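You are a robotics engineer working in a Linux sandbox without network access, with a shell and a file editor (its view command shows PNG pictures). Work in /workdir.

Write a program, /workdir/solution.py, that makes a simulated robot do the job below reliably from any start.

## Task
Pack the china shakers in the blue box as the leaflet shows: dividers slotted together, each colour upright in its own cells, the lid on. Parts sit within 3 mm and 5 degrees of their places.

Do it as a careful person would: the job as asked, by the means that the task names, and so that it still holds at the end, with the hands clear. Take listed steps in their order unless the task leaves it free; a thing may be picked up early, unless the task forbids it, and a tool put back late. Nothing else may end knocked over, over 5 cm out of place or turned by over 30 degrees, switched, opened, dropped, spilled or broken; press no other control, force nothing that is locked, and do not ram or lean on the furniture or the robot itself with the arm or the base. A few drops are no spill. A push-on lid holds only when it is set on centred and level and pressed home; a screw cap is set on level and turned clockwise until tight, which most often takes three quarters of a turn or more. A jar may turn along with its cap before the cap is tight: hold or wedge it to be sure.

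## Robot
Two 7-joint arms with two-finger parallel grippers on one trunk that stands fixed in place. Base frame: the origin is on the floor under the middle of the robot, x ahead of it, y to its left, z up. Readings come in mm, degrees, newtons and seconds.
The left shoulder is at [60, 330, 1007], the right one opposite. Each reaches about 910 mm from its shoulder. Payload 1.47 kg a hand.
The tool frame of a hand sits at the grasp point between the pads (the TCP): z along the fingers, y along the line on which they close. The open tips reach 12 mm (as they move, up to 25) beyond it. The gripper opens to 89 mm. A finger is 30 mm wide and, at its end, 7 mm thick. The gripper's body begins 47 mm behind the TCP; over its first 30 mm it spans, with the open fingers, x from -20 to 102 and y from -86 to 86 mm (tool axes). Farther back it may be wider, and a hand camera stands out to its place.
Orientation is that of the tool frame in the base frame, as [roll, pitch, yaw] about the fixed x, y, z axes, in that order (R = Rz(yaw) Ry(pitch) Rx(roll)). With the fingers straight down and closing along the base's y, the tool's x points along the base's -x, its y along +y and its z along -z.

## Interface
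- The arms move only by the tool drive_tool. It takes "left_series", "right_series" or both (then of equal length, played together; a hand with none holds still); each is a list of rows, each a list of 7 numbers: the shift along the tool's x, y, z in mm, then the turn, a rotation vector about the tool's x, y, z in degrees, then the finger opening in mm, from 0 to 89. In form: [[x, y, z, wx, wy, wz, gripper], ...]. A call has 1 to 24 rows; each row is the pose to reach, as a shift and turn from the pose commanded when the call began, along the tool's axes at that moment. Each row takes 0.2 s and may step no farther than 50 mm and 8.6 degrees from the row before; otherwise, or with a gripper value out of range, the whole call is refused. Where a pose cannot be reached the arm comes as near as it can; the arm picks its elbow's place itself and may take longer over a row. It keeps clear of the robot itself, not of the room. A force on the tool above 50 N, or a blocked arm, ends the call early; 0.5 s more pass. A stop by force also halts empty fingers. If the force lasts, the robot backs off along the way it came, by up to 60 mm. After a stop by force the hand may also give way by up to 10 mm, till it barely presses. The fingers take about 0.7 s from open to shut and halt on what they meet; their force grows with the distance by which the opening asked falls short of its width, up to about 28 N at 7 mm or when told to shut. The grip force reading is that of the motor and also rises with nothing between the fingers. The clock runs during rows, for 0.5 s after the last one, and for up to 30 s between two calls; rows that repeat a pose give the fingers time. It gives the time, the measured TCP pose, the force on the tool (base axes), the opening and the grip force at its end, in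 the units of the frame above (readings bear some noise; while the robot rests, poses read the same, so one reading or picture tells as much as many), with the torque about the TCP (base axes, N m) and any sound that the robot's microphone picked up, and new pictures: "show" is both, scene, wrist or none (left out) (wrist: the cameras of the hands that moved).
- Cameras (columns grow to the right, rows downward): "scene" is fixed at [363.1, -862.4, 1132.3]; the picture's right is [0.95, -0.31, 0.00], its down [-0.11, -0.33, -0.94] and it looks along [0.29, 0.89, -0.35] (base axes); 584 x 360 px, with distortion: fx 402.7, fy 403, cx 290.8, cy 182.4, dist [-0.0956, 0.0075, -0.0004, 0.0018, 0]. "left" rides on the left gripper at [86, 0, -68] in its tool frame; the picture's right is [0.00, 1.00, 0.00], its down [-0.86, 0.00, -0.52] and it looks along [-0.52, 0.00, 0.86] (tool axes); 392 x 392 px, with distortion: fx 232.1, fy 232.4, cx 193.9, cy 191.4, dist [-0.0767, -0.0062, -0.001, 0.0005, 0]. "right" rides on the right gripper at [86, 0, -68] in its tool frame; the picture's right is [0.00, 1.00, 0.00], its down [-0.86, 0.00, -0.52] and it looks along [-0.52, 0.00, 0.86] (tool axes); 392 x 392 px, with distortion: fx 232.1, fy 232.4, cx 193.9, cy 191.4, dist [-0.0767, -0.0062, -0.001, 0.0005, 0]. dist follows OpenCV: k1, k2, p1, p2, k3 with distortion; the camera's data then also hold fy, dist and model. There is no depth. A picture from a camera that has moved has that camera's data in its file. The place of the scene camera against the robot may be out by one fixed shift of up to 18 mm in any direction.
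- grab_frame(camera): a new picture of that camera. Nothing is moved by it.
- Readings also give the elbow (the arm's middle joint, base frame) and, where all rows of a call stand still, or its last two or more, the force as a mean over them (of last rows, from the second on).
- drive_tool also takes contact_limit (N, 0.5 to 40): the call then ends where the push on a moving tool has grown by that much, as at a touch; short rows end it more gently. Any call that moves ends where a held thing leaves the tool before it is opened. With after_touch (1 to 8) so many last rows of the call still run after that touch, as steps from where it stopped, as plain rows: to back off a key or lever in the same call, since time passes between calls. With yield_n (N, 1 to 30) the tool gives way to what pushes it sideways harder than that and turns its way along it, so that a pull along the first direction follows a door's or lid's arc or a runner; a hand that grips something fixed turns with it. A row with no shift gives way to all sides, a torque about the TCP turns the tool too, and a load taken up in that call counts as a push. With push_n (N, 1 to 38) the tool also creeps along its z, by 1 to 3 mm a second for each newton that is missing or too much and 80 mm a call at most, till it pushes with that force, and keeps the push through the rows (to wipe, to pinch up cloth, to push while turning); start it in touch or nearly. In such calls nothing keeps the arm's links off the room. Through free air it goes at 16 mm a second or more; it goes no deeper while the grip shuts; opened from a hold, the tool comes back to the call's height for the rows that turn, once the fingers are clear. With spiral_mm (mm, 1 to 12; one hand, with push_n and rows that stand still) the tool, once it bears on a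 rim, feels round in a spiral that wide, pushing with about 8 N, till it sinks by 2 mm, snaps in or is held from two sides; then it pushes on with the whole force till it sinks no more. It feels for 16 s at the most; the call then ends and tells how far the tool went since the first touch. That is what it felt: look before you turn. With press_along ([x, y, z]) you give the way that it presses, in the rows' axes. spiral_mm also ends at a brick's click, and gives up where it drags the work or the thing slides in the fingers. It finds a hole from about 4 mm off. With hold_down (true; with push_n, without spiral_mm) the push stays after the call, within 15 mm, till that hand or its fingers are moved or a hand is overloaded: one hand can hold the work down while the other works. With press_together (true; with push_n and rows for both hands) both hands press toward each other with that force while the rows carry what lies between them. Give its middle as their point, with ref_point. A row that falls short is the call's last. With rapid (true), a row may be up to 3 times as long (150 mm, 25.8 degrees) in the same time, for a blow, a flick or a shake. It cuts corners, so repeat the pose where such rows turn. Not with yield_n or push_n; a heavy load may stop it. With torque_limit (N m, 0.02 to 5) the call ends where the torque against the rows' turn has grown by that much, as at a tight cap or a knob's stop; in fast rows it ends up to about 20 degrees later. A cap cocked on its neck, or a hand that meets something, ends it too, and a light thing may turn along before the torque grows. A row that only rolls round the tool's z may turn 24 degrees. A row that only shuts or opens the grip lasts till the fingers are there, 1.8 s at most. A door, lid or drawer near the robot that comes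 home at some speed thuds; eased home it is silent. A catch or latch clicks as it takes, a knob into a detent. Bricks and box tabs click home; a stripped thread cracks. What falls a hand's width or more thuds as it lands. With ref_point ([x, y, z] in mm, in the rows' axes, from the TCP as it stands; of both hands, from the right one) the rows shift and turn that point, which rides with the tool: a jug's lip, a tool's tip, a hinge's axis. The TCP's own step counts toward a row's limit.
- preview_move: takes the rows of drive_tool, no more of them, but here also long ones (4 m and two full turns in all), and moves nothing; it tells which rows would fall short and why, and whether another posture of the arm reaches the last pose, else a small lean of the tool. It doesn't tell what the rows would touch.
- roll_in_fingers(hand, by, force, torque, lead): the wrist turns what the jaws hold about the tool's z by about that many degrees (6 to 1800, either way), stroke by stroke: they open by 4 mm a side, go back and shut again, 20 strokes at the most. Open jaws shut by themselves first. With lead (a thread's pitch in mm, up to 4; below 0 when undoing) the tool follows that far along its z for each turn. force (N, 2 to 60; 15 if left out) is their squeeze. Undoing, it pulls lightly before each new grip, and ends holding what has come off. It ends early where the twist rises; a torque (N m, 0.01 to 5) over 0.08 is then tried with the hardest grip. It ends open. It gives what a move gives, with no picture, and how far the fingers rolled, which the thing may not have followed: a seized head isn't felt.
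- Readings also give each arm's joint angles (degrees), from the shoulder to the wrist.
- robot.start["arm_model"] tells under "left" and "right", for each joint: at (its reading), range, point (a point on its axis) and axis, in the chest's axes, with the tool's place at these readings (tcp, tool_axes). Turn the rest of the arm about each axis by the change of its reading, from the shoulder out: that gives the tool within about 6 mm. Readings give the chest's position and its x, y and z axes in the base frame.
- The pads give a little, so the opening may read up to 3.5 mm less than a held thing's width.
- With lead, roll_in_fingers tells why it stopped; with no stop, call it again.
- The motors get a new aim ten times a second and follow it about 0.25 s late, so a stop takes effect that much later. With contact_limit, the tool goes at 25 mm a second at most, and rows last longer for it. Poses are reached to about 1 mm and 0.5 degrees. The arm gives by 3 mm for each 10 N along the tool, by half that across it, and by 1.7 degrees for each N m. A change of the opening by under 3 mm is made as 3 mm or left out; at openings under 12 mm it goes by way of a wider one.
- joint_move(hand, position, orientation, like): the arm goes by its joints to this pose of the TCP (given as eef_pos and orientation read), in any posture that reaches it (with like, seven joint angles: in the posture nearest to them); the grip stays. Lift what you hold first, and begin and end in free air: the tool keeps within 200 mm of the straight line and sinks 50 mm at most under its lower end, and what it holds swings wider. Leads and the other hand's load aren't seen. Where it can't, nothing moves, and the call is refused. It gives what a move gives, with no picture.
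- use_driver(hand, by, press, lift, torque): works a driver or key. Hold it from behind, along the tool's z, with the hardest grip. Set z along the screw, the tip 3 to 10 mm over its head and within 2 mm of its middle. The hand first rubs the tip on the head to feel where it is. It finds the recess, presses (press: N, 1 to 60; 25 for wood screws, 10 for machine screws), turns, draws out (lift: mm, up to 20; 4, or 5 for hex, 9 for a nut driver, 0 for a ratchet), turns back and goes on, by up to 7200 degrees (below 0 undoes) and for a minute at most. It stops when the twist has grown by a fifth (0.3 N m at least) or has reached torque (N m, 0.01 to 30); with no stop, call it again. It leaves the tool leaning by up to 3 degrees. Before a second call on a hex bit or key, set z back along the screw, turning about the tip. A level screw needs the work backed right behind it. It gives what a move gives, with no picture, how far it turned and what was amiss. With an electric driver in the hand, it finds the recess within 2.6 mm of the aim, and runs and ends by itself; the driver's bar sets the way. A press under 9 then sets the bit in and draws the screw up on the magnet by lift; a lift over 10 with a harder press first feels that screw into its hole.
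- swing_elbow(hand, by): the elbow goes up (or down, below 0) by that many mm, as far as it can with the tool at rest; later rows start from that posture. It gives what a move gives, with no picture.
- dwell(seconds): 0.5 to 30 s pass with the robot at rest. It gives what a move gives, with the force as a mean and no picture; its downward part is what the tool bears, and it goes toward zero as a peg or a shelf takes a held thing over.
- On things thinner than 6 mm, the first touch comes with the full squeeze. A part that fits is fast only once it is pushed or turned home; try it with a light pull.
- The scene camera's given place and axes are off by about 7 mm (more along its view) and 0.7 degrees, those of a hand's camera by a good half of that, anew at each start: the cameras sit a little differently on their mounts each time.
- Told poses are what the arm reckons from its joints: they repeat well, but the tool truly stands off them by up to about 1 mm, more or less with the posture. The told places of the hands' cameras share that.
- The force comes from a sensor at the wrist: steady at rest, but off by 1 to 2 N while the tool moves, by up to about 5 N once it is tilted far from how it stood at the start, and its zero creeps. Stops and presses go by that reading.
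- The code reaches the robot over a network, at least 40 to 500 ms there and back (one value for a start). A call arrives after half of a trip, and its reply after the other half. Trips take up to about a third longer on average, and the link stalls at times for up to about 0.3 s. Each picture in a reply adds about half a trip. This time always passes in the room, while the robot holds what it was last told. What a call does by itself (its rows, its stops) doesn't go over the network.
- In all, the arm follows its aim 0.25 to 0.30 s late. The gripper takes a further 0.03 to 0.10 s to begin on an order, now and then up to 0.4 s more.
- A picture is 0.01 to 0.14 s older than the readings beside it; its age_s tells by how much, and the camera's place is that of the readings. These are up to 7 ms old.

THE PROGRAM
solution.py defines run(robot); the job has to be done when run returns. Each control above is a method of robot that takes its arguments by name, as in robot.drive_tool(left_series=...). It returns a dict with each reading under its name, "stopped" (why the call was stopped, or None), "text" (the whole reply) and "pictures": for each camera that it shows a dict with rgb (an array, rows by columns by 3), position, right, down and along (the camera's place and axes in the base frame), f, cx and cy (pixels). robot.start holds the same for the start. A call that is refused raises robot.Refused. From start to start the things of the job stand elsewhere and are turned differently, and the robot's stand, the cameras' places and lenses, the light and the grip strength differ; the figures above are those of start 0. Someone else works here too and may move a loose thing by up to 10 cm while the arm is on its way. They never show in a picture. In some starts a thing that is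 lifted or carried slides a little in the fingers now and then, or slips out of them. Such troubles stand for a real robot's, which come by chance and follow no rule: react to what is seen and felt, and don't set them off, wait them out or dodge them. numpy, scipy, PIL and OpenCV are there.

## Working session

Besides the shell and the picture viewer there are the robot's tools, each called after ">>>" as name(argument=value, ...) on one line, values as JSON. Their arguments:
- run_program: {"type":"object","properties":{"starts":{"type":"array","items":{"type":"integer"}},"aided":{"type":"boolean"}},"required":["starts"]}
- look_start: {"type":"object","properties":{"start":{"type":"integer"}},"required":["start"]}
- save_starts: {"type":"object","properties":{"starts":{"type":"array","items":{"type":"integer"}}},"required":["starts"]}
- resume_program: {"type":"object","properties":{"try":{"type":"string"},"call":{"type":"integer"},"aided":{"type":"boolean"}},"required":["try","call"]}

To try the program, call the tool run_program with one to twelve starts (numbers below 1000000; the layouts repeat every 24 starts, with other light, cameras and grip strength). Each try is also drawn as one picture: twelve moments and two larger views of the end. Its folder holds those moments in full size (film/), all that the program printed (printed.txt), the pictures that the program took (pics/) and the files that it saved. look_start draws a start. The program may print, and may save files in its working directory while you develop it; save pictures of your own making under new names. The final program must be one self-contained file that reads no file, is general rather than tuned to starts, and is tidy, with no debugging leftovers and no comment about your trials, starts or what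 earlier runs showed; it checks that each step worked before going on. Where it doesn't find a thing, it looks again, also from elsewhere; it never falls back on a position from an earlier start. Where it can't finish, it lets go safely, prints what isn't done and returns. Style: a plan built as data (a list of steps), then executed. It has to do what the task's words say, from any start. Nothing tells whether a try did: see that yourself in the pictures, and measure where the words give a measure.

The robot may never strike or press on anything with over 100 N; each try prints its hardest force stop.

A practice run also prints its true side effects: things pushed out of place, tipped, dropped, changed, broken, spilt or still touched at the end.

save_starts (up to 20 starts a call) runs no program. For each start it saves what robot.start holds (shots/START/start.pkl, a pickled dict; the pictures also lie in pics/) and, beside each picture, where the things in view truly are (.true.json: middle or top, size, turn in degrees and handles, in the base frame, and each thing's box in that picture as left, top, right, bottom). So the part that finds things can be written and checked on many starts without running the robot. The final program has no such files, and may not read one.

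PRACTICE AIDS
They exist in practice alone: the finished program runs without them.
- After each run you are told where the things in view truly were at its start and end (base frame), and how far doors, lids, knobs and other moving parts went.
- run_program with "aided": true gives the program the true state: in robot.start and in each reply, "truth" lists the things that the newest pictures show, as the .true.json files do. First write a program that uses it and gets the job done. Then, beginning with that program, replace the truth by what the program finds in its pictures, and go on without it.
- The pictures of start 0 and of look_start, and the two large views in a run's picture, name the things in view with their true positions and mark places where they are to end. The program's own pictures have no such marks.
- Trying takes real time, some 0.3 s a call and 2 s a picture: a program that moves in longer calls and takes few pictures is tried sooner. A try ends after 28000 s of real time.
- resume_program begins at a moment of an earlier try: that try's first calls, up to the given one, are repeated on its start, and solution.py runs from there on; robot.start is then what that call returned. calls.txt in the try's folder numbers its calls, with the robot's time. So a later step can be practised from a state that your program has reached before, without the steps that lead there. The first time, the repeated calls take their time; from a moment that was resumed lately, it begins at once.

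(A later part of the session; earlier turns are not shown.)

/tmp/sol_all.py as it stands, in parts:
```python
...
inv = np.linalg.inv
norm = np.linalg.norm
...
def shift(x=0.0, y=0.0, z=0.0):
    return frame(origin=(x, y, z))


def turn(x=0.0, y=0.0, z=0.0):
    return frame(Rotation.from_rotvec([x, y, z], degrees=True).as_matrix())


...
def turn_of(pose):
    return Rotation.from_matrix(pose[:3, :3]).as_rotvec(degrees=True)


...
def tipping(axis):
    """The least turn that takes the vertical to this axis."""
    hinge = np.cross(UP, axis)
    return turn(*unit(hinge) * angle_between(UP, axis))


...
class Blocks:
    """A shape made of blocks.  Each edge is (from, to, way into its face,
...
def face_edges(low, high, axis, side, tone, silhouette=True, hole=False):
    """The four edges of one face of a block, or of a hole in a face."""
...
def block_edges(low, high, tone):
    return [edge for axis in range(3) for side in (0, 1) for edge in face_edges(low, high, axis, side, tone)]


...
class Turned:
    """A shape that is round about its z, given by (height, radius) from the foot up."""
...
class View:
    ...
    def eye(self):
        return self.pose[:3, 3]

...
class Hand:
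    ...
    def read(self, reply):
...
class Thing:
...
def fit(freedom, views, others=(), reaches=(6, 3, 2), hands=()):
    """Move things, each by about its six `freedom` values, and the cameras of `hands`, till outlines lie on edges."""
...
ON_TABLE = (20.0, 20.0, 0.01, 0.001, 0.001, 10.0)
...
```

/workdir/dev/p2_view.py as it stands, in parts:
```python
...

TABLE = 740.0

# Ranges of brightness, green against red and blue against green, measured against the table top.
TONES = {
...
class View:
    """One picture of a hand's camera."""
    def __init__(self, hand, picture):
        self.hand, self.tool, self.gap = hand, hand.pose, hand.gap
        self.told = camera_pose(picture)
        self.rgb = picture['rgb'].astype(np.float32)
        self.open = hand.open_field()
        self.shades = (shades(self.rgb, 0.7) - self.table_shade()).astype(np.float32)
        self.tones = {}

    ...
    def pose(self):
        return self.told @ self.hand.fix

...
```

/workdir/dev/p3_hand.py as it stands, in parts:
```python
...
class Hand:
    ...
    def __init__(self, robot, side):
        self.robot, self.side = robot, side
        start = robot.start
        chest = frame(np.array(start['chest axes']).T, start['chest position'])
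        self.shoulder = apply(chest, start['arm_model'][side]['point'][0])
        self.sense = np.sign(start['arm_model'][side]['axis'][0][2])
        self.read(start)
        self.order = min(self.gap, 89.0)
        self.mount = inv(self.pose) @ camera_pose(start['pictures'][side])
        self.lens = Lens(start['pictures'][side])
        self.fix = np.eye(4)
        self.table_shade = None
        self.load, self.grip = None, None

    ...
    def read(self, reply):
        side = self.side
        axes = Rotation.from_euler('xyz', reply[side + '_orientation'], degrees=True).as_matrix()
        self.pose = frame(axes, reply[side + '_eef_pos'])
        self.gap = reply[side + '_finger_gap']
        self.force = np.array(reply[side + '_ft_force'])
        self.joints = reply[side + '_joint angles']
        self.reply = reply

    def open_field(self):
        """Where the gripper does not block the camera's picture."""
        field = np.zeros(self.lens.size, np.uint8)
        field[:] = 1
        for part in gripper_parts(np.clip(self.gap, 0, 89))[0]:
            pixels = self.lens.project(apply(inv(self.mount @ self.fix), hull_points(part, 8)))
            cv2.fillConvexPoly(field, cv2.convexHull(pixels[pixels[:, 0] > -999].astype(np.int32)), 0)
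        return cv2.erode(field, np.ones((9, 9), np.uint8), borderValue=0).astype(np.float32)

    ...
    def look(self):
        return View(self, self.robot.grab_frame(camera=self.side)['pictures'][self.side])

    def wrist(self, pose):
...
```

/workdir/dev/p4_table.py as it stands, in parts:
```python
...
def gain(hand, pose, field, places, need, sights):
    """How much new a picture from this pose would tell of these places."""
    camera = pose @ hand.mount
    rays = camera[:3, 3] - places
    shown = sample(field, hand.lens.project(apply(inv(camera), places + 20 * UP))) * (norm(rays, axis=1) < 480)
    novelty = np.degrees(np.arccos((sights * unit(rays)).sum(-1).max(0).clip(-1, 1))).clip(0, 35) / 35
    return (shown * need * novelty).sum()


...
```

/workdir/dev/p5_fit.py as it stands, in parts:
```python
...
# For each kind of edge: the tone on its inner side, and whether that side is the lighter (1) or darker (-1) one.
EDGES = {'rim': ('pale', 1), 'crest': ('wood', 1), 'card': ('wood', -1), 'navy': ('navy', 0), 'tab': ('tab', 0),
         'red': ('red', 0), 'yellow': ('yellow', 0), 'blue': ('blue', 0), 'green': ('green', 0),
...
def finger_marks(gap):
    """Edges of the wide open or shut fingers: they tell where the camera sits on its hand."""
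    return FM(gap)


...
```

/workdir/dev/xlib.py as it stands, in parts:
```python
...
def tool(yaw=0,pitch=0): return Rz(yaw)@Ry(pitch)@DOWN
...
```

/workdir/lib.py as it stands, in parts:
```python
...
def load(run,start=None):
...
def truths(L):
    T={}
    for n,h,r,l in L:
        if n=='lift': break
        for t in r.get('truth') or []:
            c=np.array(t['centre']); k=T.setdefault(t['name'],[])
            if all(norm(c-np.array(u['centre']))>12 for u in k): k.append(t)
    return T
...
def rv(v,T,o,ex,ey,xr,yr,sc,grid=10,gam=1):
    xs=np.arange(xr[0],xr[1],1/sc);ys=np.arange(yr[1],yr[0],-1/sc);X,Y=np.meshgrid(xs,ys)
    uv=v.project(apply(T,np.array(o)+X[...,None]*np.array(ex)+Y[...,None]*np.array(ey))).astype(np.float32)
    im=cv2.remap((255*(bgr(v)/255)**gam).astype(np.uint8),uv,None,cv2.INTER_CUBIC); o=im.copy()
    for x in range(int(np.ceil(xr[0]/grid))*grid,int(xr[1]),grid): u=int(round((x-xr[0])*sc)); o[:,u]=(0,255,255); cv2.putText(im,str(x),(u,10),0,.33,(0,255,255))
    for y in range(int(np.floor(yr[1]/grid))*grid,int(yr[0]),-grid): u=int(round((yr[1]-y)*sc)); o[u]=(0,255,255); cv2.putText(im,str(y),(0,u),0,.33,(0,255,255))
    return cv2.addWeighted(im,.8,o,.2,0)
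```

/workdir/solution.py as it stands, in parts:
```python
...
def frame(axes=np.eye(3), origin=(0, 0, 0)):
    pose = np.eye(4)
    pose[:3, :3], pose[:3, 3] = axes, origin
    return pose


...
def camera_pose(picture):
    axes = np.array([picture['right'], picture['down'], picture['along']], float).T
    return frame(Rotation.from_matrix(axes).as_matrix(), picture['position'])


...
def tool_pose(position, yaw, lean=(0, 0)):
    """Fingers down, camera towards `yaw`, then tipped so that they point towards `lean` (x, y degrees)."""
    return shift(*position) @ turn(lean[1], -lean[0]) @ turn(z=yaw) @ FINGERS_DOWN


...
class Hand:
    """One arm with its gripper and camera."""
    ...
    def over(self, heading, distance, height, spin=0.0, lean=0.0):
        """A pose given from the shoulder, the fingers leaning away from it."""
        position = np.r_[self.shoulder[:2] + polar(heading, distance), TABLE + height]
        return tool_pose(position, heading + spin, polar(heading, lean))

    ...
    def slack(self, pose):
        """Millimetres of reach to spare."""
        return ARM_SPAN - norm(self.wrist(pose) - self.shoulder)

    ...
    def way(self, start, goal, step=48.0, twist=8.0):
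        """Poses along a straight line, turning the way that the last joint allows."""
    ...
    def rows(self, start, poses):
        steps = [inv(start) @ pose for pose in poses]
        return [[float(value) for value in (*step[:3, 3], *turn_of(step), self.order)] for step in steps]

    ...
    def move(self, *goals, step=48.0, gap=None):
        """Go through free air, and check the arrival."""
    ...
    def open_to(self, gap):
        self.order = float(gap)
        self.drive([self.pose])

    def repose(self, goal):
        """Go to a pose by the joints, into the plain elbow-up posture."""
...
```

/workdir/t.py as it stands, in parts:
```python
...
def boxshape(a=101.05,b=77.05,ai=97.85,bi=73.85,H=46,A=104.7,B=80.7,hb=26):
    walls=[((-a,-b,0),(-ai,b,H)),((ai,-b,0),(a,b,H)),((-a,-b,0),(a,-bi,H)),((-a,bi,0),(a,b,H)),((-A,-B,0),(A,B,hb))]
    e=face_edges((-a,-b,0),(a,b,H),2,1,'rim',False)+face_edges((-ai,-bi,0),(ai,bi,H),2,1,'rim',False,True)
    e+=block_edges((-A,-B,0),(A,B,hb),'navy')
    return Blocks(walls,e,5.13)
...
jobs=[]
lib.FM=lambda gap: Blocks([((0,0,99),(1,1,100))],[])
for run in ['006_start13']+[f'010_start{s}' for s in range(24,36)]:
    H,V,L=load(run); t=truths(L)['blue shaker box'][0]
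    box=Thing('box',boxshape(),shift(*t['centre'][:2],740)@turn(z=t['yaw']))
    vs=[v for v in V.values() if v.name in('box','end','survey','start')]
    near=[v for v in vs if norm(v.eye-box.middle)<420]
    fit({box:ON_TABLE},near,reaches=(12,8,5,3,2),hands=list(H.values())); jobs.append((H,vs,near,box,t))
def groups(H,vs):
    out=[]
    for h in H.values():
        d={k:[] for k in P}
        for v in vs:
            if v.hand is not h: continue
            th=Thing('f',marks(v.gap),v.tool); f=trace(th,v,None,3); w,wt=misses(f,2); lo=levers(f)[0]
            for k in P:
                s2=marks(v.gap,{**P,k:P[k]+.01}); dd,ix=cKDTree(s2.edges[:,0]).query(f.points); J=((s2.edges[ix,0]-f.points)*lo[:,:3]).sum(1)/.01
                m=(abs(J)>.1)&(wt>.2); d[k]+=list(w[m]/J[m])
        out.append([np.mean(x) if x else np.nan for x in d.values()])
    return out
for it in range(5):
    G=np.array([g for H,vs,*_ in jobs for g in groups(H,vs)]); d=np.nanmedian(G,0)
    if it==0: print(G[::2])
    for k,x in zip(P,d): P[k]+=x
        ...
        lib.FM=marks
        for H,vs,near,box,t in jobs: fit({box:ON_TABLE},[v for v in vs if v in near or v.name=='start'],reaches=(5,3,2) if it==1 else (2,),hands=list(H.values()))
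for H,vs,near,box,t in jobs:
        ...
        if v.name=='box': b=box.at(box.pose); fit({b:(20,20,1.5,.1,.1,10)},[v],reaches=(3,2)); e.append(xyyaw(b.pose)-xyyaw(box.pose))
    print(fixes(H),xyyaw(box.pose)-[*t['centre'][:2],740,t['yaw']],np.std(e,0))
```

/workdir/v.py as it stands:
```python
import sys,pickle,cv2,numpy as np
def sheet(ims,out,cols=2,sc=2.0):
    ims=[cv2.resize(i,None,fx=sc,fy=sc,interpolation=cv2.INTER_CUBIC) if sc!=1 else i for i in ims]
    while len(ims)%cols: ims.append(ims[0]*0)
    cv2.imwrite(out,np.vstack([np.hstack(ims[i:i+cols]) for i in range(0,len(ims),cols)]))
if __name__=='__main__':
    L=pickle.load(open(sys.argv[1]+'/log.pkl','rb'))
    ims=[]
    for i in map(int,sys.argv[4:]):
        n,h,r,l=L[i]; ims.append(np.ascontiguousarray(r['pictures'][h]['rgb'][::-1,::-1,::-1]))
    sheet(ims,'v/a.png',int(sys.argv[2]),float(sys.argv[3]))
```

```bash
cd /workdir && python3 - <<'E'
s=open('/workdir/t.py').read()
a=s.index("jobs=[]")
s=s[:a]+'''
jobs=[]
lib.FM=lambda gap: Blocks([((0,0,99),(1,1,100))],[])
FR=(20,20,1,.1,.1,10)
for run in ['006_start13']+[f'010_start{s}' for s in range(24,36)]:
    H,V,L=load(run); t=truths(L)['blue shaker box'][0]
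    for h in H.values():
        box=Thing('box',boxshape(),shift(*t['centre'][:2],740)@turn(z=t['yaw']))
        vs=[v for v in V.values() if v.name in('box','end','survey','start') and v.hand is h]
        if run[-2:]=='24':
            e=np.array([np.r_[(inv(v.tool)@v.told)[:3,3],turn_of(inv(h.mount)@inv(v.tool)@v.told)] for v in vs]); print(e.mean(0),e.std(0),h.mount)
        near=[v for v in vs if norm(v.eye-box.middle)<420]
        if len(near)<3: continue
        fit({box:FR},near,reaches=(12,8,5,3,2),hands=[h]); jobs.append(({0:h},vs,near,box,t))
'''+s[s.index("def groups"):]
s=s.replace("fit({box:ON_TABLE},[v for","fit({box:FR},[v for").replace("if it==0: print(G[::2])","if it in(0,4): print(G[::3])").replace("np.std(e,0))","np.std(e,0),turn_of(tipping(box.pose[:3,2]))[:2])")
open('/workdir/t.py','w').write(s)
E
python3 t.py
```

```text
[ 86.67  -0.3  -67.71   0.02   0.05  -0.02] [0.6  0.75 0.28 0.04 0.04 0.04] [[ -0.    -0.86  -0.52  86.  ]
 [  1.    -0.    -0.     0.55]
 [  0.    -0.52   0.86 -67.6 ]
 [  0.     0.     0.     1.  ]]
[ 86.65   0.35 -67.87  -0.     0.02   0.  ] [1.1  1.02 0.51 0.03 0.04 0.05] [[ -0.    -0.86  -0.52  85.18]
 [  1.    -0.    -0.    -0.1 ]
 [  0.    -0.52   0.86 -68.65]
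 [  0.     0.     0.     1.  ]]
[[-0.32 -0.32  0.22 -0.08   nan   nan   nan   nan]
 [ 0.28   nan  0.58 -0.1  -0.43 -0.14 -0.14 -0.06]
 [-0.53  0.    0.94  0.07 -0.2  -0.02 -0.07 -0.17]
 [-1.14   nan  0.41   nan  0.34  0.12 -0.51  0.27]
 [-0.65   nan  0.5   0.2   0.76  0.    0.02  0.1 ]
 [-0.17   nan  0.31  0.36  0.67 -0.13  0.24  0.04]
 [-0.17   nan -0.21 -0.13 -0.45 -0.07 -0.6  -0.09]
 [ 0.09  0.57  1.22  0.11 -0.48  0.35 -0.7   0.39]]
{'y1': 44.92, 'z2': 11.28, 'y3': 51.81, 'y4': 45.07, 'z5': 23.0, 'y6': 6.2, 'z7': 5.84, 'y8': 12.34} [0.5  0.7  0.54 0.36 0.47 0.1  0.38 0.15]
{'y1': 44.88, 'z2': 10.86, 'y3': 51.97, 'y4': 45.11, 'z5': 22.86, 'y6': 6.2, 'z7': 5.67, 'y8': 12.4} [0.54 0.7  0.53 0.4  0.46 0.1  0.38 0.16]
{'y1': 44.76, 'z2': 11.01, 'y3': 52.06, 'y4': 45.07, 'z5': 23.05, 'y6': 6.21, 'z7': 5.54, 'y8': 12.28} [0.3  0.77 0.42 0.29 0.35 0.12 0.3  0.13]
{'y1': 44.61, 'z2': 11.26, 'y3': 52.0, 'y4': 45.08, 'z5': 23.15, 'y6': 6.2, 'z7': 5.61, 'y8': 12.17} [0.35 0.73 0.46 0.29 0.36 0.1  0.29 0.11]
[[ 0.05 -0.25  0.09 -0.12   nan   nan   nan   nan]
 [-0.3   0.94  0.46  0.19 -0.51 -0.21 -0.34 -0.2 ]
 [ 0.03  0.32  0.72  0.02 -0.15 -0.03  0.06 -0.06]
 [-1.1    nan  0.03   nan  0.37 -0.   -0.33 -0.08]
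 [ 0.9    nan -0.13 -0.11  0.66 -0.03  0.1  -0.18]
 [ 0.63   nan -0.54 -0.36  0.48  0.08  0.48 -0.01]
 [-0.22  0.11  0.09 -0.15  0.1  -0.05  0.2  -0.06]
 [ 0.12  0.17  1.18  0.26 -0.2  -0.09 -0.22 -0.15]]
{'y1': 44.54, 'z2': 11.44, 'y3': 52.09, 'y4': 45.11, 'z5': 23.24, 'y6': 6.17, 'z7': 5.63, 'y8': 12.09} [0.39 0.67 0.5  0.33 0.37 0.09 0.25 0.11]
l[-2.65 -3.28 -2.87 -0.1  -0.11  0.2 ] [-0.18 -0.58 -0.54  0.41] [0.08 0.14 0.09 0.01] [-0.06  0.  ]
l[-1.77  2.57  3.64 -0.19  0.25 -0.23] [ 0.93  0.82 -1.05  0.17] [0.1  0.1  0.28 0.06] [-0.13  0.01]
r[ 2.46  0.57  2.98  0.25 -0.37 -0.01] [ 1.21 -2.4  -1.74  0.09] [0.38 0.02 0.15 0.08] [-0.1   0.15]
l[ 2.44 -0.09  2.06 -0.61  0.35 -0.22] [-1.65 -1.12 -2.   -0.15] [0.09 0.13 0.04 0.03] [-0.17  0.11]
r[-2.45  2.15 -1.46 -0.49 -0.61 -0.3 ] [-3.38  1.95  1.31 -0.16] [0.46 0.2  0.19 0.2 ] [0.18 0.04]
l[ 0.31  2.21  3.1  -0.33 -0.01 -0.15] [-0.87  0.27 -1.29  0.51] [0.08 0.11 0.19 0.03] [-0.13 -0.1 ]
l[ 1.05 -5.29  2.22 -0.57  0.08 -0.38] [-0.4   0.55 -0.23 -0.22] [0.07 0.13 0.09 0.02] [0.04 0.05]
r[-1.45  0.59 -0.85 -0.21  0.21 -0.03] [ 0.51  1.13 -2.22 -0.57] [0.21 0.07 0.1  0.01] [-0.11 -0.05]
l[-4.38 -2.28  1.91 -0.43  0.94  0.02] [-0.32  1.14 -0.82 -0.05] [0.04 0.11 0.28 0.01] [-0.03 -0.06]
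r[ 3.77  1.56 -5.5  -0.2  -0.24 -0.49] [-0.31  2.14  0.48  0.07] [0.17 0.16 0.16 0.1 ] [0.05 0.14]
l[ 2.26  1.7  -4.62 -0.03  0.11 -0.29] [ 0.12  0.1  -2.1  -0.33] [0.15 0.07 0.19 0.01] [0.02 0.01]
r[ 2.06 -2.28 -1.07 -0.19  0.01 -0.19] [ 0.81  0.04  1.76 -0.78] [0.22 0.11 0.11 0.07] [ 0.26 -0.01]
l[ 4.32  4.99  3.65  0.09  0.17 -0.1 ] [ 1.56  0.56 -0.14 -0.03] [0.44 0.21 0.11 0.04] [ 0.1 -0.1]
r[ 2.61  1.74  6.92  0.27  0.46 -0.45] [ 1.72 -0.98  1.32  0.32] [0.15 0.06 0.09 0.04] [-0.2  -0.29]
l[ 1.07 -1.08 -1.81 -0.21 -0.43 -0.21] [ 0.39  0.23  0.83 -0.37] [0.06 0.13 0.22 0.04] [0.11 0.1 ]
r[ 0.39 -0.42 -7.38 -0.27  0.2  -0.03] [ 0.21 -1.8  -0.29 -0.3 ] [0.23 0.16 0.23 0.03] [ 0.11 -0.18]
l[-1.02  1.08  5.43 -0.39  0.29  0.08] [-0.14  0.45 -2.37 -0.35] [0.16 0.13 0.22 0.02] [-0.03 -0.01]
r[ 2.08  2.12 -6.24 -0.37  0.34 -0.1 ] [ 0.65  0.53  0.8  -0.2 ] [0.19 0.1  0.18 0.03] [-0.14 -0.12]
l[-0.96 -0.67 -1.11 -0.07  0.26  0.52] [ 0.76  1.92 -2.21  0.03] [0.06 0.2  0.14 0.05] [-0.15  0.08]
r[ 0.29 -1.17 -5.11  0.18  0.14  0.35] [ 2.78  0.87  0.6  -0.16] [0.14 0.12 0.2  0.06] [ 0.13 -0.14]
l[-2.05 -3.   -8.71 -0.23  0.39  0.09] [-0.65 -1.86  0.05  0.21] [0.22 0.07 0.12 0.04] [-0.22  0.08]
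r[ 0.26 -4.27 -7.64 -0.29  0.07 -0.4 ] [-1.22 -2.68 -1.6   0.11] [0.27 0.08 0.19 0.12] [-0.09  0.09]
l[ 3.96 -1.63  2.26  0.14  0.1   0.19] [ 0.8   1.44 -0.09  0.39] [0.18 0.2  0.17 0.04] [ 0.1 -0.1]
r[-2.79 -1.4   2.18 -0.59  0.19 -0.04] [ 0.86 -0.74  2.25  0.52] [0.18 0.12 0.08 0.12] [ 0.03 -0.32]
```

```bash
cd /workdir && cat > dev/x3.py <<'E'
def run(robot):
    out=open('dbg.txt','w'); np.set_printoptions(precision=2,suppress=True,linewidth=200)
    h=Hand(robot,'left'); h.repose(h.rest); h.open_to(20)
    M=frame(h.mount[:3,:3],(86,0,-68))
    def err(P,g): return np.r_[P[:3,3]-g[:3,3],turn_of(P@inv(g))]
    def cam(): return camera_pose(robot.grab_frame(camera='left')['pictures']['left'])@inv(M)
    g=tool_pose((600,200,950),0); cmd=h.pose
    for d in ((0,0,0,0),(60,0,0,0),(0,-60,0,30),(0,0,-50,0),(0.5,0,0,0),(0.5,0,0,0),(0.5,0,0,0.2),(0,0,0,0.2),(0,2,0,0),(0,-2,0,0),(0,0,10,0),(-60,60,40,-30)):
        g=shift(*d[:3])@g@turn(z=-d[3])
        P=h.way(cmd,g)+[g]
        h.read(robot.drive_tool(left_series=h.rows(cmd,P))); cmd=g
        print(d,'\n  reply',err(h.pose,g),'cam',err(cam(),g),file=out)
        h.read(robot.dwell(seconds=1.0)); print('  dwell',err(h.pose,g),'cam',err(cam(),g),file=out)
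    R=Hand(robot,'right'); R.repose(R.rest)
    for lean in (0,7):
        R.move(R.over(10,650,60+100,-90,lean)); s=''
        for d in range(705,765,5):
            r=robot.preview_move(right_series=R.rows(R.pose,[R.over(10,d,60,-90,lean)])); s+=f'\n{d} {R.slack(R.over(10,d,60,-90,lean)):.0f} {r["text"][:110]}'
        print(lean,s,file=out)
E
cat dev/p[1-4]*.py dev/x3.py > solution.py
```

```text
(no output)
```

>>> run_program(starts=[27], aided=true)

```text
start 27: the program ran to its end; ended at 54 s after 77 calls; force stops 0; side effects: none; picture: runs/011_start27/film.png
truly, at the start (base frame, mm): blue shaker box middle [647.0, 79.0, 763.0], turned 92.0 degrees; long divider middle [743.0, -229.0, 768.0], turned -94.0 degrees; long divider middle [776.0, -231.0, 768.0], turned -94.0 degrees; short divider middle [560.0, 390.0, 768.0], turned -90.0 degrees; short divider middle [590.0, 390.0, 768.0], turned -90.0 degrees; short divider middle [620.0, 390.0, 768.0], turned -90.0 degrees; red china shaker middle [875.0, -305.0, 771.0], turned 172.0 degrees; red china shaker middle [546.0, -109.0, 779.0], turned 109.0 degrees; yellow china shaker middle [684.0, -258.0, 779.0], turned -94.0 degrees; yellow china shaker middle [625.0, -187.0, 779.0], turned -94.0 degrees; blue china shaker middle [538.0, -237.0, 779.0], turned -104.0 degrees; blue china shaker middle [717.0, -73.0, 775.0], turned -65.0 degrees; green china shaker middle [612.0, -98.0, 779.0], turned -9.0 degrees; green china shaker middle [679.0, -323.0, 779.0], turned -94.0 degrees; white china shaker middle [561.0, -182.0, 779.0], turned -94.0 degrees; white china shaker middle [596.0, -295.0, 779.0], turned -133.0 degrees
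truly, at the end (base frame, mm): blue shaker box middle [647.0, 79.0, 763.0], turned 92.0 degrees; long divider middle [743.0, -229.0, 768.0], turned -94.0 degrees; long divider middle [776.0, -231.0, 768.0], turned -94.0 degrees; short divider middle [560.0, 390.0, 768.0], turned -90.0 degrees; short divider middle [590.0, 390.0, 768.0], turned -90.0 degrees; short divider middle [620.0, 390.0, 768.0], turned -90.0 degrees; red china shaker middle [875.0, -305.0, 771.0], turned 172.0 degrees; red china shaker middle [546.0, -109.0, 779.0], turned 109.0 degrees; yellow china shaker middle [684.0, -258.0, 779.0], turned -94.0 degrees; yellow china shaker middle [625.0, -187.0, 779.0], turned -94.0 degrees; blue china shaker middle [538.0, -237.0, 779.0], turned -104.0 degrees; blue china shaker middle [717.0, -73.0, 775.0], turned -65.0 degrees; green china shaker middle [612.0, -98.0, 779.0], turned -9.0 degrees; green china shaker middle [679.0, -323.0, 779.0], turned -94.0 degrees; white china shaker middle [561.0, -182.0, 779.0], turned -94.0 degrees; white china shaker middle [596.0, -295.0, 779.0], turned -133.0 degrees
```

```bash
cd /workdir && cat runs/011_start27/dbg.txt
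```

```text
(0, 0, 0, 0) 
  reply [ 0.8 -0.1  0.8  0.  -0.5  0. ] cam [ 0.51  0.05  0.56  0.06 -0.43  0.02]
  dwell [ 0.6  0.4  0.7  0.  -0.5  0. ] cam [ 0.41  0.33  0.65  0.06 -0.43  0.03]
(60, 0, 0, 0) 
  reply [ 0.5  0.8  1.   0.  -0.5  0. ] cam [-0.19  0.98  0.35  0.08 -0.43  0.01]
  dwell [ 0.3  0.9  0.9  0.  -0.5  0. ] cam [-0.28  0.97  0.44  0.08 -0.44  0.01]
(0, -60, 0, 30) 
  reply [ 1.6   0.4   1.3   0.11 -0.4   0.3 ] cam [ 0.5   0.93  1.02  0.16 -0.36  0.2 ]
  dwell [ 1.6   0.5   1.3   0.03 -0.45  0.2 ] cam [ 0.48  0.98  1.1   0.15 -0.37  0.15]
(0, 0, -50, 0) 
  reply [ 1.1   0.8   0.4   0.11 -0.4   0.2 ] cam [ 0.49  1.25  0.32  0.15 -0.36  0.18]
  dwell [ 1.1   0.7   0.8   0.03 -0.45  0.2 ] cam [ 0.6   1.15  0.51  0.15 -0.37  0.18]
(0.5, 0, 0, 0) 
  reply [ 1.5   0.2   1.    0.03 -0.45  0.2 ] cam [ 1.07  0.65  0.63  0.15 -0.35  0.17]
  dwell [ 1.5   0.3   0.9   0.03 -0.45  0.2 ] cam [ 0.97  0.64  0.54  0.15 -0.35  0.18]
(0.5, 0, 0, 0) 
  reply [ 1.    0.3   0.9   0.03 -0.45  0.2 ] cam [ 0.47  0.64  0.64  0.15 -0.35  0.18]
  dwell [ 1.    0.3   0.9   0.03 -0.45  0.2 ] cam [ 0.47  0.65  0.64  0.15 -0.35  0.18]
(0.5, 0, 0, 0.2) 
  reply [ 1.8   1.2   0.9   0.03 -0.45 -0.  ] cam [ 1.19  1.66  0.31  0.15 -0.37 -0.03]
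  dwell [ 1.7   1.1   0.9   0.03 -0.45 -0.  ] cam [ 1.09  1.57  0.41  0.15 -0.37 -0.04]
(0, 0, 0, 0.2) 
  reply [ 1.7   1.1   0.9   0.03 -0.45 -0.2 ] cam [ 1.19  1.57  0.4   0.15 -0.37 -0.24]
  dwell [ 1.7   1.1   0.9   0.03 -0.45 -0.2 ] cam [ 1.09  1.57  0.41  0.15 -0.37 -0.24]
(0, 2, 0, 0) 
  reply [ 1.6   0.3   0.6   0.12 -0.4   0.3 ] cam [ 1.14  0.72  0.24  0.15 -0.35  0.26]
  dwell [ 1.6   0.3   0.6   0.12 -0.4   0.3 ] cam [ 1.13  0.75  0.23  0.15 -0.35  0.24]
(0, -2, 0, 0) 
  reply [ 1.4   1.4   0.9   0.12 -0.4   0.3 ] cam [ 0.61  1.87  0.54  0.16 -0.34  0.24]
  dwell [ 1.4   1.5   0.9   0.12 -0.4   0.3 ] cam [ 0.61  1.86  0.54  0.16 -0.34  0.24]
(0, 0, 10, 0) 
  reply [ 0.9   0.7   1.5   0.12 -0.4   0.3 ] cam [ 0.22  1.06  1.23  0.16 -0.35  0.24]
  dwell [ 0.9   0.7   1.4   0.12 -0.4   0.3 ] cam [ 0.21  1.17  1.13  0.17 -0.34  0.24]
(-60, 60, 40, -30) 
  reply [ 1.   0.3  0.4  0.1 -0.4  0.1] cam [ 0.37  0.59  0.13  0.25 -0.31  0.07]
  dwell [ 1.   0.3  0.4  0.2 -0.3  0.1] cam [ 0.54  0.56  0.17  0.26 -0.28  0.1 ]
0 
705 11 every row is in reach
710 6 every row is in reach
715 1 every row is in reach
720 -4 every row is in reach
725 -9 every row is in reach
730 -14 right hand would fall short: row 1 (row 1: the arm is stretched; short by 10.0 mm and 0.0 degrees; no clear po
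735 -19 right hand would fall short: row 1 (row 1: the arm is stretched; short by 18.0 mm and 0.0 degrees; no clear po
740 -24 right hand would fall short: row 1 (row 1: the arm is stretched; short by 23.0 mm and 0.0 degrees; no clear po
745 -29 right hand would fall short: row 1 (row 1: the arm is stretched; short by 33.0 mm and 0.0 degrees; no clear po
750 -34 right hand would fall short: row 1 (row 1: the arm is stretched; short by 40.0 mm and 0.0 degrees; no clear po
755 -39 right hand would fall short: row 1 (row 1: the arm is stretched; short by 47.0 mm and 0.0 degrees; no clear po
760 -44 right hand would fall short: row 1 (row 1: the arm is stretched; short by 53.0 mm and 0.0 degrees; no clear po
7 
705 41 every row is in reach
710 36 every row is in reach
715 31 every row is in reach
720 26 every row is in reach
725 21 every row is in reach
730 16 every row is in reach
735 11 every row is in reach
740 6 every row is in reach
745 1 every row is in reach
750 -4 every row is in reach
755 -9 every row is in reach
760 -14 right hand would fall short: row 1 (row 1: the arm is stretched; short by 9.0 mm and 0.0 degrees; no clear pos
```

```bash
cd /workdir && cat > t2.py <<'E'
from lib import *
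A=[];B=[]
for s in range(24,36):
    H,V,L=load(f'010_start{s}')
    for h in H.values():
        vs=[v for v in V.values() if v.hand is h and v.name!='lift']
        if len(vs)<6: continue
        J=np.vstack([np.hstack([v.tool[:3,:3],np.eye(3)]) for v in vs]); y=np.concatenate([v.told[:3,3]-v.tool[:3,3] for v in vs])
        x=np.linalg.lstsq(J,y,rcond=None)[0]; R=Rotation.from_matrix([(inv(v.tool)@v.told)[:3,:3] for v in vs]).mean()
        A.append(x); B.append(R.as_matrix())
        if s<28: print(s,h.side,x,(J@x-y).std())
print(np.mean(A,0),np.std(A,0)); R=Rotation.from_matrix(B); M=R.mean().as_matrix(); print(M.round(4).tolist(),np.degrees(np.arcsin(-M[0,2])),(R*R.mean().inv()).as_rotvec(degrees=True).std(0))
E
python3 t2.py
```

```text
24 left [ 86.64  -0.07 -69.33   0.85   0.62  -1.51] 0.31000201094454805
24 right [ 86.6    0.13 -67.66   1.44  -0.26   0.52] 0.260691335111176
25 left [ 86.52  -0.08 -67.94  -1.01  -0.07  -0.2 ] 0.16424737289433283
25 right [ 86.49   0.06 -67.78  -1.13   1.18   0.47] 0.1654355040623313
26 left [ 86.52  -0.   -67.54  -0.78   0.64   0.13] 0.1964849516509549
27 left [ 86.45  -0.02 -67.63  -0.99   0.1    0.12] 0.19106210815777278
27 right [ 86.42  -0.06 -67.17  -1.01   1.15   0.97] 0.16478519207784129
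[ 86.56  -0.01 -67.87   0.34   0.42   0.1 ] [0.09 0.06 0.52 1.06 0.82 0.63]
[[0.0002, -0.856, -0.517], [1.0, 0.0002, 0.0001], [-0.0, -0.517, 0.856]] 31.13314547388313 [0.02 0.02 0.05]
```

```bash
cd /workdir && python3 - <<'E'
s=open('/workdir/dev/p3_hand.py').read()
s=s.replace("""        self.read(start)
        self.order = min(self.gap, 89.0)
        self.mount = inv(self.pose) @ camera_pose(start['pictures'][side])
""","""        self.bias = np.zeros(3)
        self.read(start)
        self.order = min(self.gap, 89.0)
""").replace("frame(axes, reply[side + '_eef_pos'])","frame(axes, reply[side + '_eef_pos'] + self.bias)")
s=s.replace("self.mount @ self.fix","MOUNT @ self.fix")
s=s.replace("""        return View(self, self.robot.grab_frame(camera=self.side)['pictures'][self.side])
""","""        \"\"\"Take a picture; from then on the tool's place is reckoned as the camera's is.\"\"\"
        view = View(self, self.robot.grab_frame(camera=self.side)['pictures'][self.side])
        self.bias = self.bias + view.tool[:3, 3] - self.pose[:3, 3]
        self.pose = view.tool
        return view
""")
open('/workdir/dev/p3_hand.py','w').write(s)
s=open('/workdir/dev/p2_view.py').read()
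s=s.replace("""        self.hand, self.tool, self.gap = hand, hand.pose, hand.gap
        self.told = camera_pose(picture)
""","""        self.hand, self.gap = hand, hand.gap
        self.told = camera_pose(picture)
        self.tool = self.told @ inv(MOUNT)
""").replace("TABLE = 740.0\n","TABLE = 740.0\nMOUNT = shift(86.5, 0, -67.8) @ turn(y=-31.13) @ turn(z=90)\n")
open('/workdir/dev/p2_view.py','w').write(s)
s=open('/workdir/dev/p4_table.py').read()
s=s.replace("hand.mount","MOUNT")
open('/workdir/dev/p4_table.py','w').write(s)
s=open('/workdir/t.py').read()
a=s.index("        if run[-2:]=='24':"); b=s.index("        near=[v")
s=s[:a]+s[b:]
s=s.replace("for it in range(5)","print(MOUNT)\nfor it in range(6)").replace("if it in(0,4): print(G[::3])","pass")
open('/workdir/t.py','w').write(s)
E
python3 t.py | cut -c1-150
```

```text
[[  0.    -0.86  -0.52  86.5 ]
 [  1.     0.     0.     0.  ]
 [  0.    -0.52   0.86 -67.8 ]
 [  0.     0.     0.     1.  ]]
{'y1': 44.84, 'z2': 10.9, 'y3': 52.01, 'y4': 44.79, 'z5': 22.6, 'y6': 6.09, 'z7': 5.84, 'y8': 11.88} [0.25 0.66 0.32 0.21 0.68 0.08 0.51 0.24]
{'y1': 44.83, 'z2': 10.38, 'y3': 52.01, 'y4': 44.77, 'z5': 22.21, 'y6': 6.08, 'z7': 5.51, 'y8': 11.78} [0.25 0.66 0.28 0.16 0.8  0.08 0.51 0.2 ]
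{'y1': 44.71, 'z2': 10.53, 'y3': 52.08, 'y4': 44.77, 'z5': 22.7, 'y6': 6.08, 'z7': 5.27, 'y8': 11.78} [0.13 0.25 0.12 0.09 0.29 0.05 0.21 0.06]
{'y1': 44.7, 'z2': 10.62, 'y3': 52.07, 'y4': 44.77, 'z5': 22.74, 'y6': 6.08, 'z7': 5.25, 'y8': 11.77} [0.1  0.21 0.11 0.08 0.24 0.05 0.18 0.06]
{'y1': 44.67, 'z2': 10.64, 'y3': 52.06, 'y4': 44.78, 'z5': 22.74, 'y6': 6.07, 'z7': 5.25, 'y8': 11.77} [0.1  0.2  0.11 0.08 0.24 0.05 0.18 0.06]
{'y1': 44.66, 'z2': 10.64, 'y3': 52.06, 'y4': 44.77, 'z5': 22.75, 'y6': 6.07, 'z7': 5.26, 'y8': 11.77} [0.1  0.2  0.11 0.08 0.23 0.05 0.19 0.06]
l[-2.61 -3.07 -2.87 -0.05 -0.12  0.2 ] [-0.19 -0.58 -0.52  0.41] [0.09 0.14 0.1  0.02] [-0.06 -0.02]
l[-1.98  2.94  3.27 -0.16  0.29 -0.28] [ 0.81  0.87 -0.58  0.24] [0.07 0.06 0.28 0.05] [-0.14  0.03]
r[0.39 0.09 3.2  0.19 0.03 0.07] [ 1.46 -2.27 -2.18  0.17] [0.49 0.03 0.16 0.03] [-0.21 -0.02]
l[ 3.01  0.75  1.38 -0.52  0.26 -0.27] [-1.8  -1.05 -1.17 -0.16] [0.05 0.13 0.02 0.01] [-0.13  0.07]
r[-1.64  4.16  0.04 -0.03 -0.72 -0.22] [-2.85  1.79  0.36 -0.33] [0.65 0.42 0.21 0.08] [0.   0.03]
l[ 0.87  2.94  2.63 -0.25 -0.11 -0.18] [-0.96  0.21 -0.76  0.49] [0.01 0.08 0.19 0.02] [-0.13 -0.07]
l[ 1.65 -4.58  2.19 -0.44 -0.02 -0.39] [-0.4   0.57 -0.25 -0.24] [0.15 0.08 0.12 0.02] [ 0.12 -0.02]
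r[-0.64  0.67 -2.21 -0.34  0.08 -0.13] [-0.04  0.78 -0.8  -0.53] [0.13 0.13 0.1  0.04] [-0.07 -0.01]
l[-3.12 -1.77  1.41 -0.38  0.72 -0.11] [-0.41  1.19 -0.33 -0.03] [0.03 0.03 0.28 0.02] [ 0.1  -0.11]
r[ 2.29  1.76 -4.41 -0.03  0.01 -0.36] [ 0.22  2.41 -0.82  0.03] [0.1  0.02 0.17 0.02] [-0.03  0.  ]
l[ 1.94  2.1  -5.58 -0.06  0.17 -0.25] [-0.09  0.18 -0.99 -0.35] [0.13 0.08 0.18 0.01] [0.03 0.02]
r[ 1.02 -2.12 -0.01 -0.02  0.26 -0.33] [ 1.26  0.31  0.79 -0.54] [0.19 0.14 0.07 0.03] [ 0.24 -0.09]
l[ 2.67  4.43  4.22  0.02  0.44 -0.03] [ 1.51  0.49 -0.58  0.01] [0.15 0.09 0.07 0.03] [ 0.05 -0.06]
r[ 4.16  0.92  8.07  0.24  0.15 -0.48] [ 2.16 -0.71  0.12  0.2 ] [0.08 0.07 0.09 0.03] [-0.12 -0.28]
l[ 0.01 -1.14 -0.44 -0.07 -0.25 -0.13] [ 0.68  0.1  -0.67 -0.36] [0.09 0.09 0.23 0.  ] [-0.01  0.02]
r[-0.52 -0.15 -6.84 -0.16  0.33  0.11] [ 0.45 -1.59 -0.71 -0.36] [0.24 0.25 0.23 0.05] [ 0.08 -0.14]
l[-1.12  1.2   3.7  -0.54  0.31  0.07] [-0.39  0.65 -0.53 -0.34] [0.04 0.05 0.22 0.03] [-0.05 -0.03]
r[ 1.91  0.87 -5.19 -0.48  0.37 -0.01] [ 1.15  0.75 -0.49 -0.27] [0.2  0.06 0.18 0.01] [-0.17 -0.15]
l[ 0.11  0.28 -1.75  0.03  0.09  0.33] [ 0.65  1.94 -1.55  0.12] [0.13 0.14 0.11 0.06] [-0.1  -0.02]
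r[ 0.95 -0.04 -4.93  0.39  0.03  0.39] [ 2.7   0.81  0.76 -0.27] [0.03 0.05 0.23 0.03] [ 0.1  -0.07]
l[-0.93 -3.04 -8.31 -0.19  0.21  0.05] [-0.54 -1.85 -0.49  0.18] [0.07 0.1  0.09 0.04] [-0.11  0.08]
r[-1.7  -2.51 -7.66  0.01  0.38 -0.13] [-1.42 -2.58 -1.18  0.02] [0.15 0.26 0.17 0.04] [-0.14  0.06]
l[ 3.   -1.47  2.32  0.17  0.28  0.26] [ 0.75  1.41 -0.17  0.4 ] [0.08 0.18 0.2  0.02] [ 0.11 -0.07]
r[-1.23 -0.98  5.44 -0.14 -0.16 -0.  ] [ 1.83  0.25 -0.5   0.33] [0.09 0.08 0.07 0.02] [ 0.04 -0.12]
```

```bash
cd /workdir && python3 - <<'E'
s=open('/workdir/dev/p5_fit.py').read()
s=s.replace("""    return FM(gap)
""","""    x, y, z = np.eye(3)
    lines = [((15, 2, 22.75), (15, 5.5, 22.75), -z), ((15, 6.07, 8), (15, 6.07, 21), -y),
             ((15, 7.5, 5.25), (15, 11.3, 5.25), -z), ((15, 11.77, -12), (15, 11.77, 4), -y)]
    if gap > 45:
        lines = [((-10, 0.16, 11), (10, 0.16, 11), y), ((15, 2.5, 10.65), (15, 6.5, 10.65), -z),
                 ((15, 7.56, -3), (15, 7.56, 10), -y), ((-15, 0.27, -25), (-15, 0.27, 5), y)]
    out = y * gap / 2 * (gap > 45)
    return Blocks([((0, 0, 50), (1, 1, 51))],
                  [((start + out) * mirror, (end + out) * mirror, inward * mirror, x, 0 * x, 'finger')
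                   for start, end, inward in lines for mirror in ((1, 1, 1), (1, -1, 1))], 1.0)
""")
s=s.replace("""EDGES = {'rim': ('pale', 1), 'crest': ('wood', 1), 'card': ('wood', -1),""","""EDGES = {'rim': ('pale', 1), 'crest': ('wood', 1), 'card': ('wood', -1), 'top': ('wood', 0),""")
open('/workdir/dev/p5_fit.py','w').write(s)
E
cat > dev/p6_shapes.py <<'E'


# --------------------------------------------------------------------------
# The parts: each has its origin under its middle, x along its length and z up
# --------------------------------------------------------------------------

FLOOR, RIM, LEDGE, BOARD, PITCH = 4.0, 46.0, 26.0, 8.0, 49.0


def slab(x, y, bottom, top):
    return (-x, -y, bottom), (x, y, top)


def walls(x, y, thickness, bottom, top):
    return [((-x, -y, bottom), (thickness - x, y, top)), ((x - thickness, -y, bottom), (x, y, top)),
            ((-x, -y, bottom), (x, thickness - y, top)), ((-x, y - thickness, bottom), (x, y, top))]


def box_shape():
    edges = face_edges(*slab(101.05, 77.05, 0, RIM), 2, 1, 'rim', silhouette=False)
    edges += face_edges(*slab(97.85, 73.85, 0, RIM), 2, 1, 'rim', silhouette=False, hole=True)
    edges += block_edges(*slab(104.7, 80.7, 0, LEDGE), 'navy')
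    return Blocks(walls(101, 77, 3, 0, RIM) + walls(104.7, 80.7, 6, 0, LEDGE) + [slab(101, 77, 0, FLOOR)], edges)


def divider_shape(length, top_slots=()):
    x, y, z = np.eye(3)
    half = length / 2
    cuts = [2 - half] + [slot + side * 3.9 for slot in top_slots for side in (-1, 1)] + [half - 2]
    edges = []
    for side in (-y, y):
        for start, end in zip(cuts[::2], cuts[1::2]):
            ends = [1.5 * side + 40 * z + x * along for along in (start + 1, end - 1)]
            edges += [(*ends, -side, z, side, 'top'), (*ends, -side, z, -side, 'crest')]
        edges.append((1.5 * side - x * (half - 3), 1.5 * side + x * (half - 3), z, side, -z, 'card'))
        for end in (-x, x):
            ends = [1.5 * side + half * end + z * height for height in (3, 37)]
            edges += [(*ends, -end, side, end, 'card'), (*ends, -side, end, side, 'card')]
    return Blocks([slab(half, 1.5, 0, 40)], edges, 3.0)


BOX = box_shape()
LONG = divider_shape(194, (-PITCH, 0, PITCH))
SHORT = divider_shape(146)
SHAKERS = {
    'red': Turned('red', [(0, 19), (32, 19), (42, 11.5), (58, 11.5), (62, 7.5)]),
    'yellow': Turned('yellow', [(0, 15.5), (8, 19), (27, 19), (44, 13), (58, 13.8), (62, 9)]),
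    'blue': Turned('blue', [(0, 19), (5, 19), (7, 16), (53, 11.3), (58, 11.5), (62, 7.5)]),
    'green': Turned('green', [(0, 12.5), (14, 19.3), (26, 18), (44, 10), (58, 10.7), (62, 7)]),
    'white': Turned('white', [(0, 19), (5, 19), (7, 15), (58, 14.7), (62, 10)]),
    'black': Turned('black', [(0, 16), (20, 19), (44, 15), (58, 15.4), (62, 10.5)]),
}
E
cat >> lib.py <<'E'
FR=(20,20,1,.1,.1,10)
def calib(run):
    H,V,L=load(run); T=truths(L); t=T['blue shaker box'][0]; ref=shift(*t['centre'][:2],740)@turn(z=t['yaw'])
    for h in H.values():
        box=Thing('box',BOX,ref); vs=[v for v in V.values() if v.hand is h and v.name!='lift' and (norm(v.eye-box.middle)<420 or v.name=='start')]
        fit({box:FR},vs,reaches=(12,8,5,3,2),hands=[h])
        if len(vs)>3:
            for v in V.values():
                if v.hand is h: v.told=shift(*ref[:3,3]-box.pose[:3,3])@v.told
    return H,V,L,T,Thing('box',BOX,ref)
E
cat > t.py <<'E'
from lib import *
H,V,L,T,box=calib('010_start27')
I=np.eye(4)
ims=[]
for i in (1,3,4):
    print(i,V[i].eye)
for i in (1,3):
    ims+=[rv(V[i],I,(0,0,z),(0,1,0),(-1,0,0),(-100,600),(-1000,-600),1.3,20) for z in (740,790)]
sheet(ims,'v/a.png',2,1)
E
python3 t.py
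```

```text
1 [ 702.16  328.92 1119.61]
3 [ 786.86  483.72 1101.02]
4 [ 698.03 -328.25 1125.56]
```

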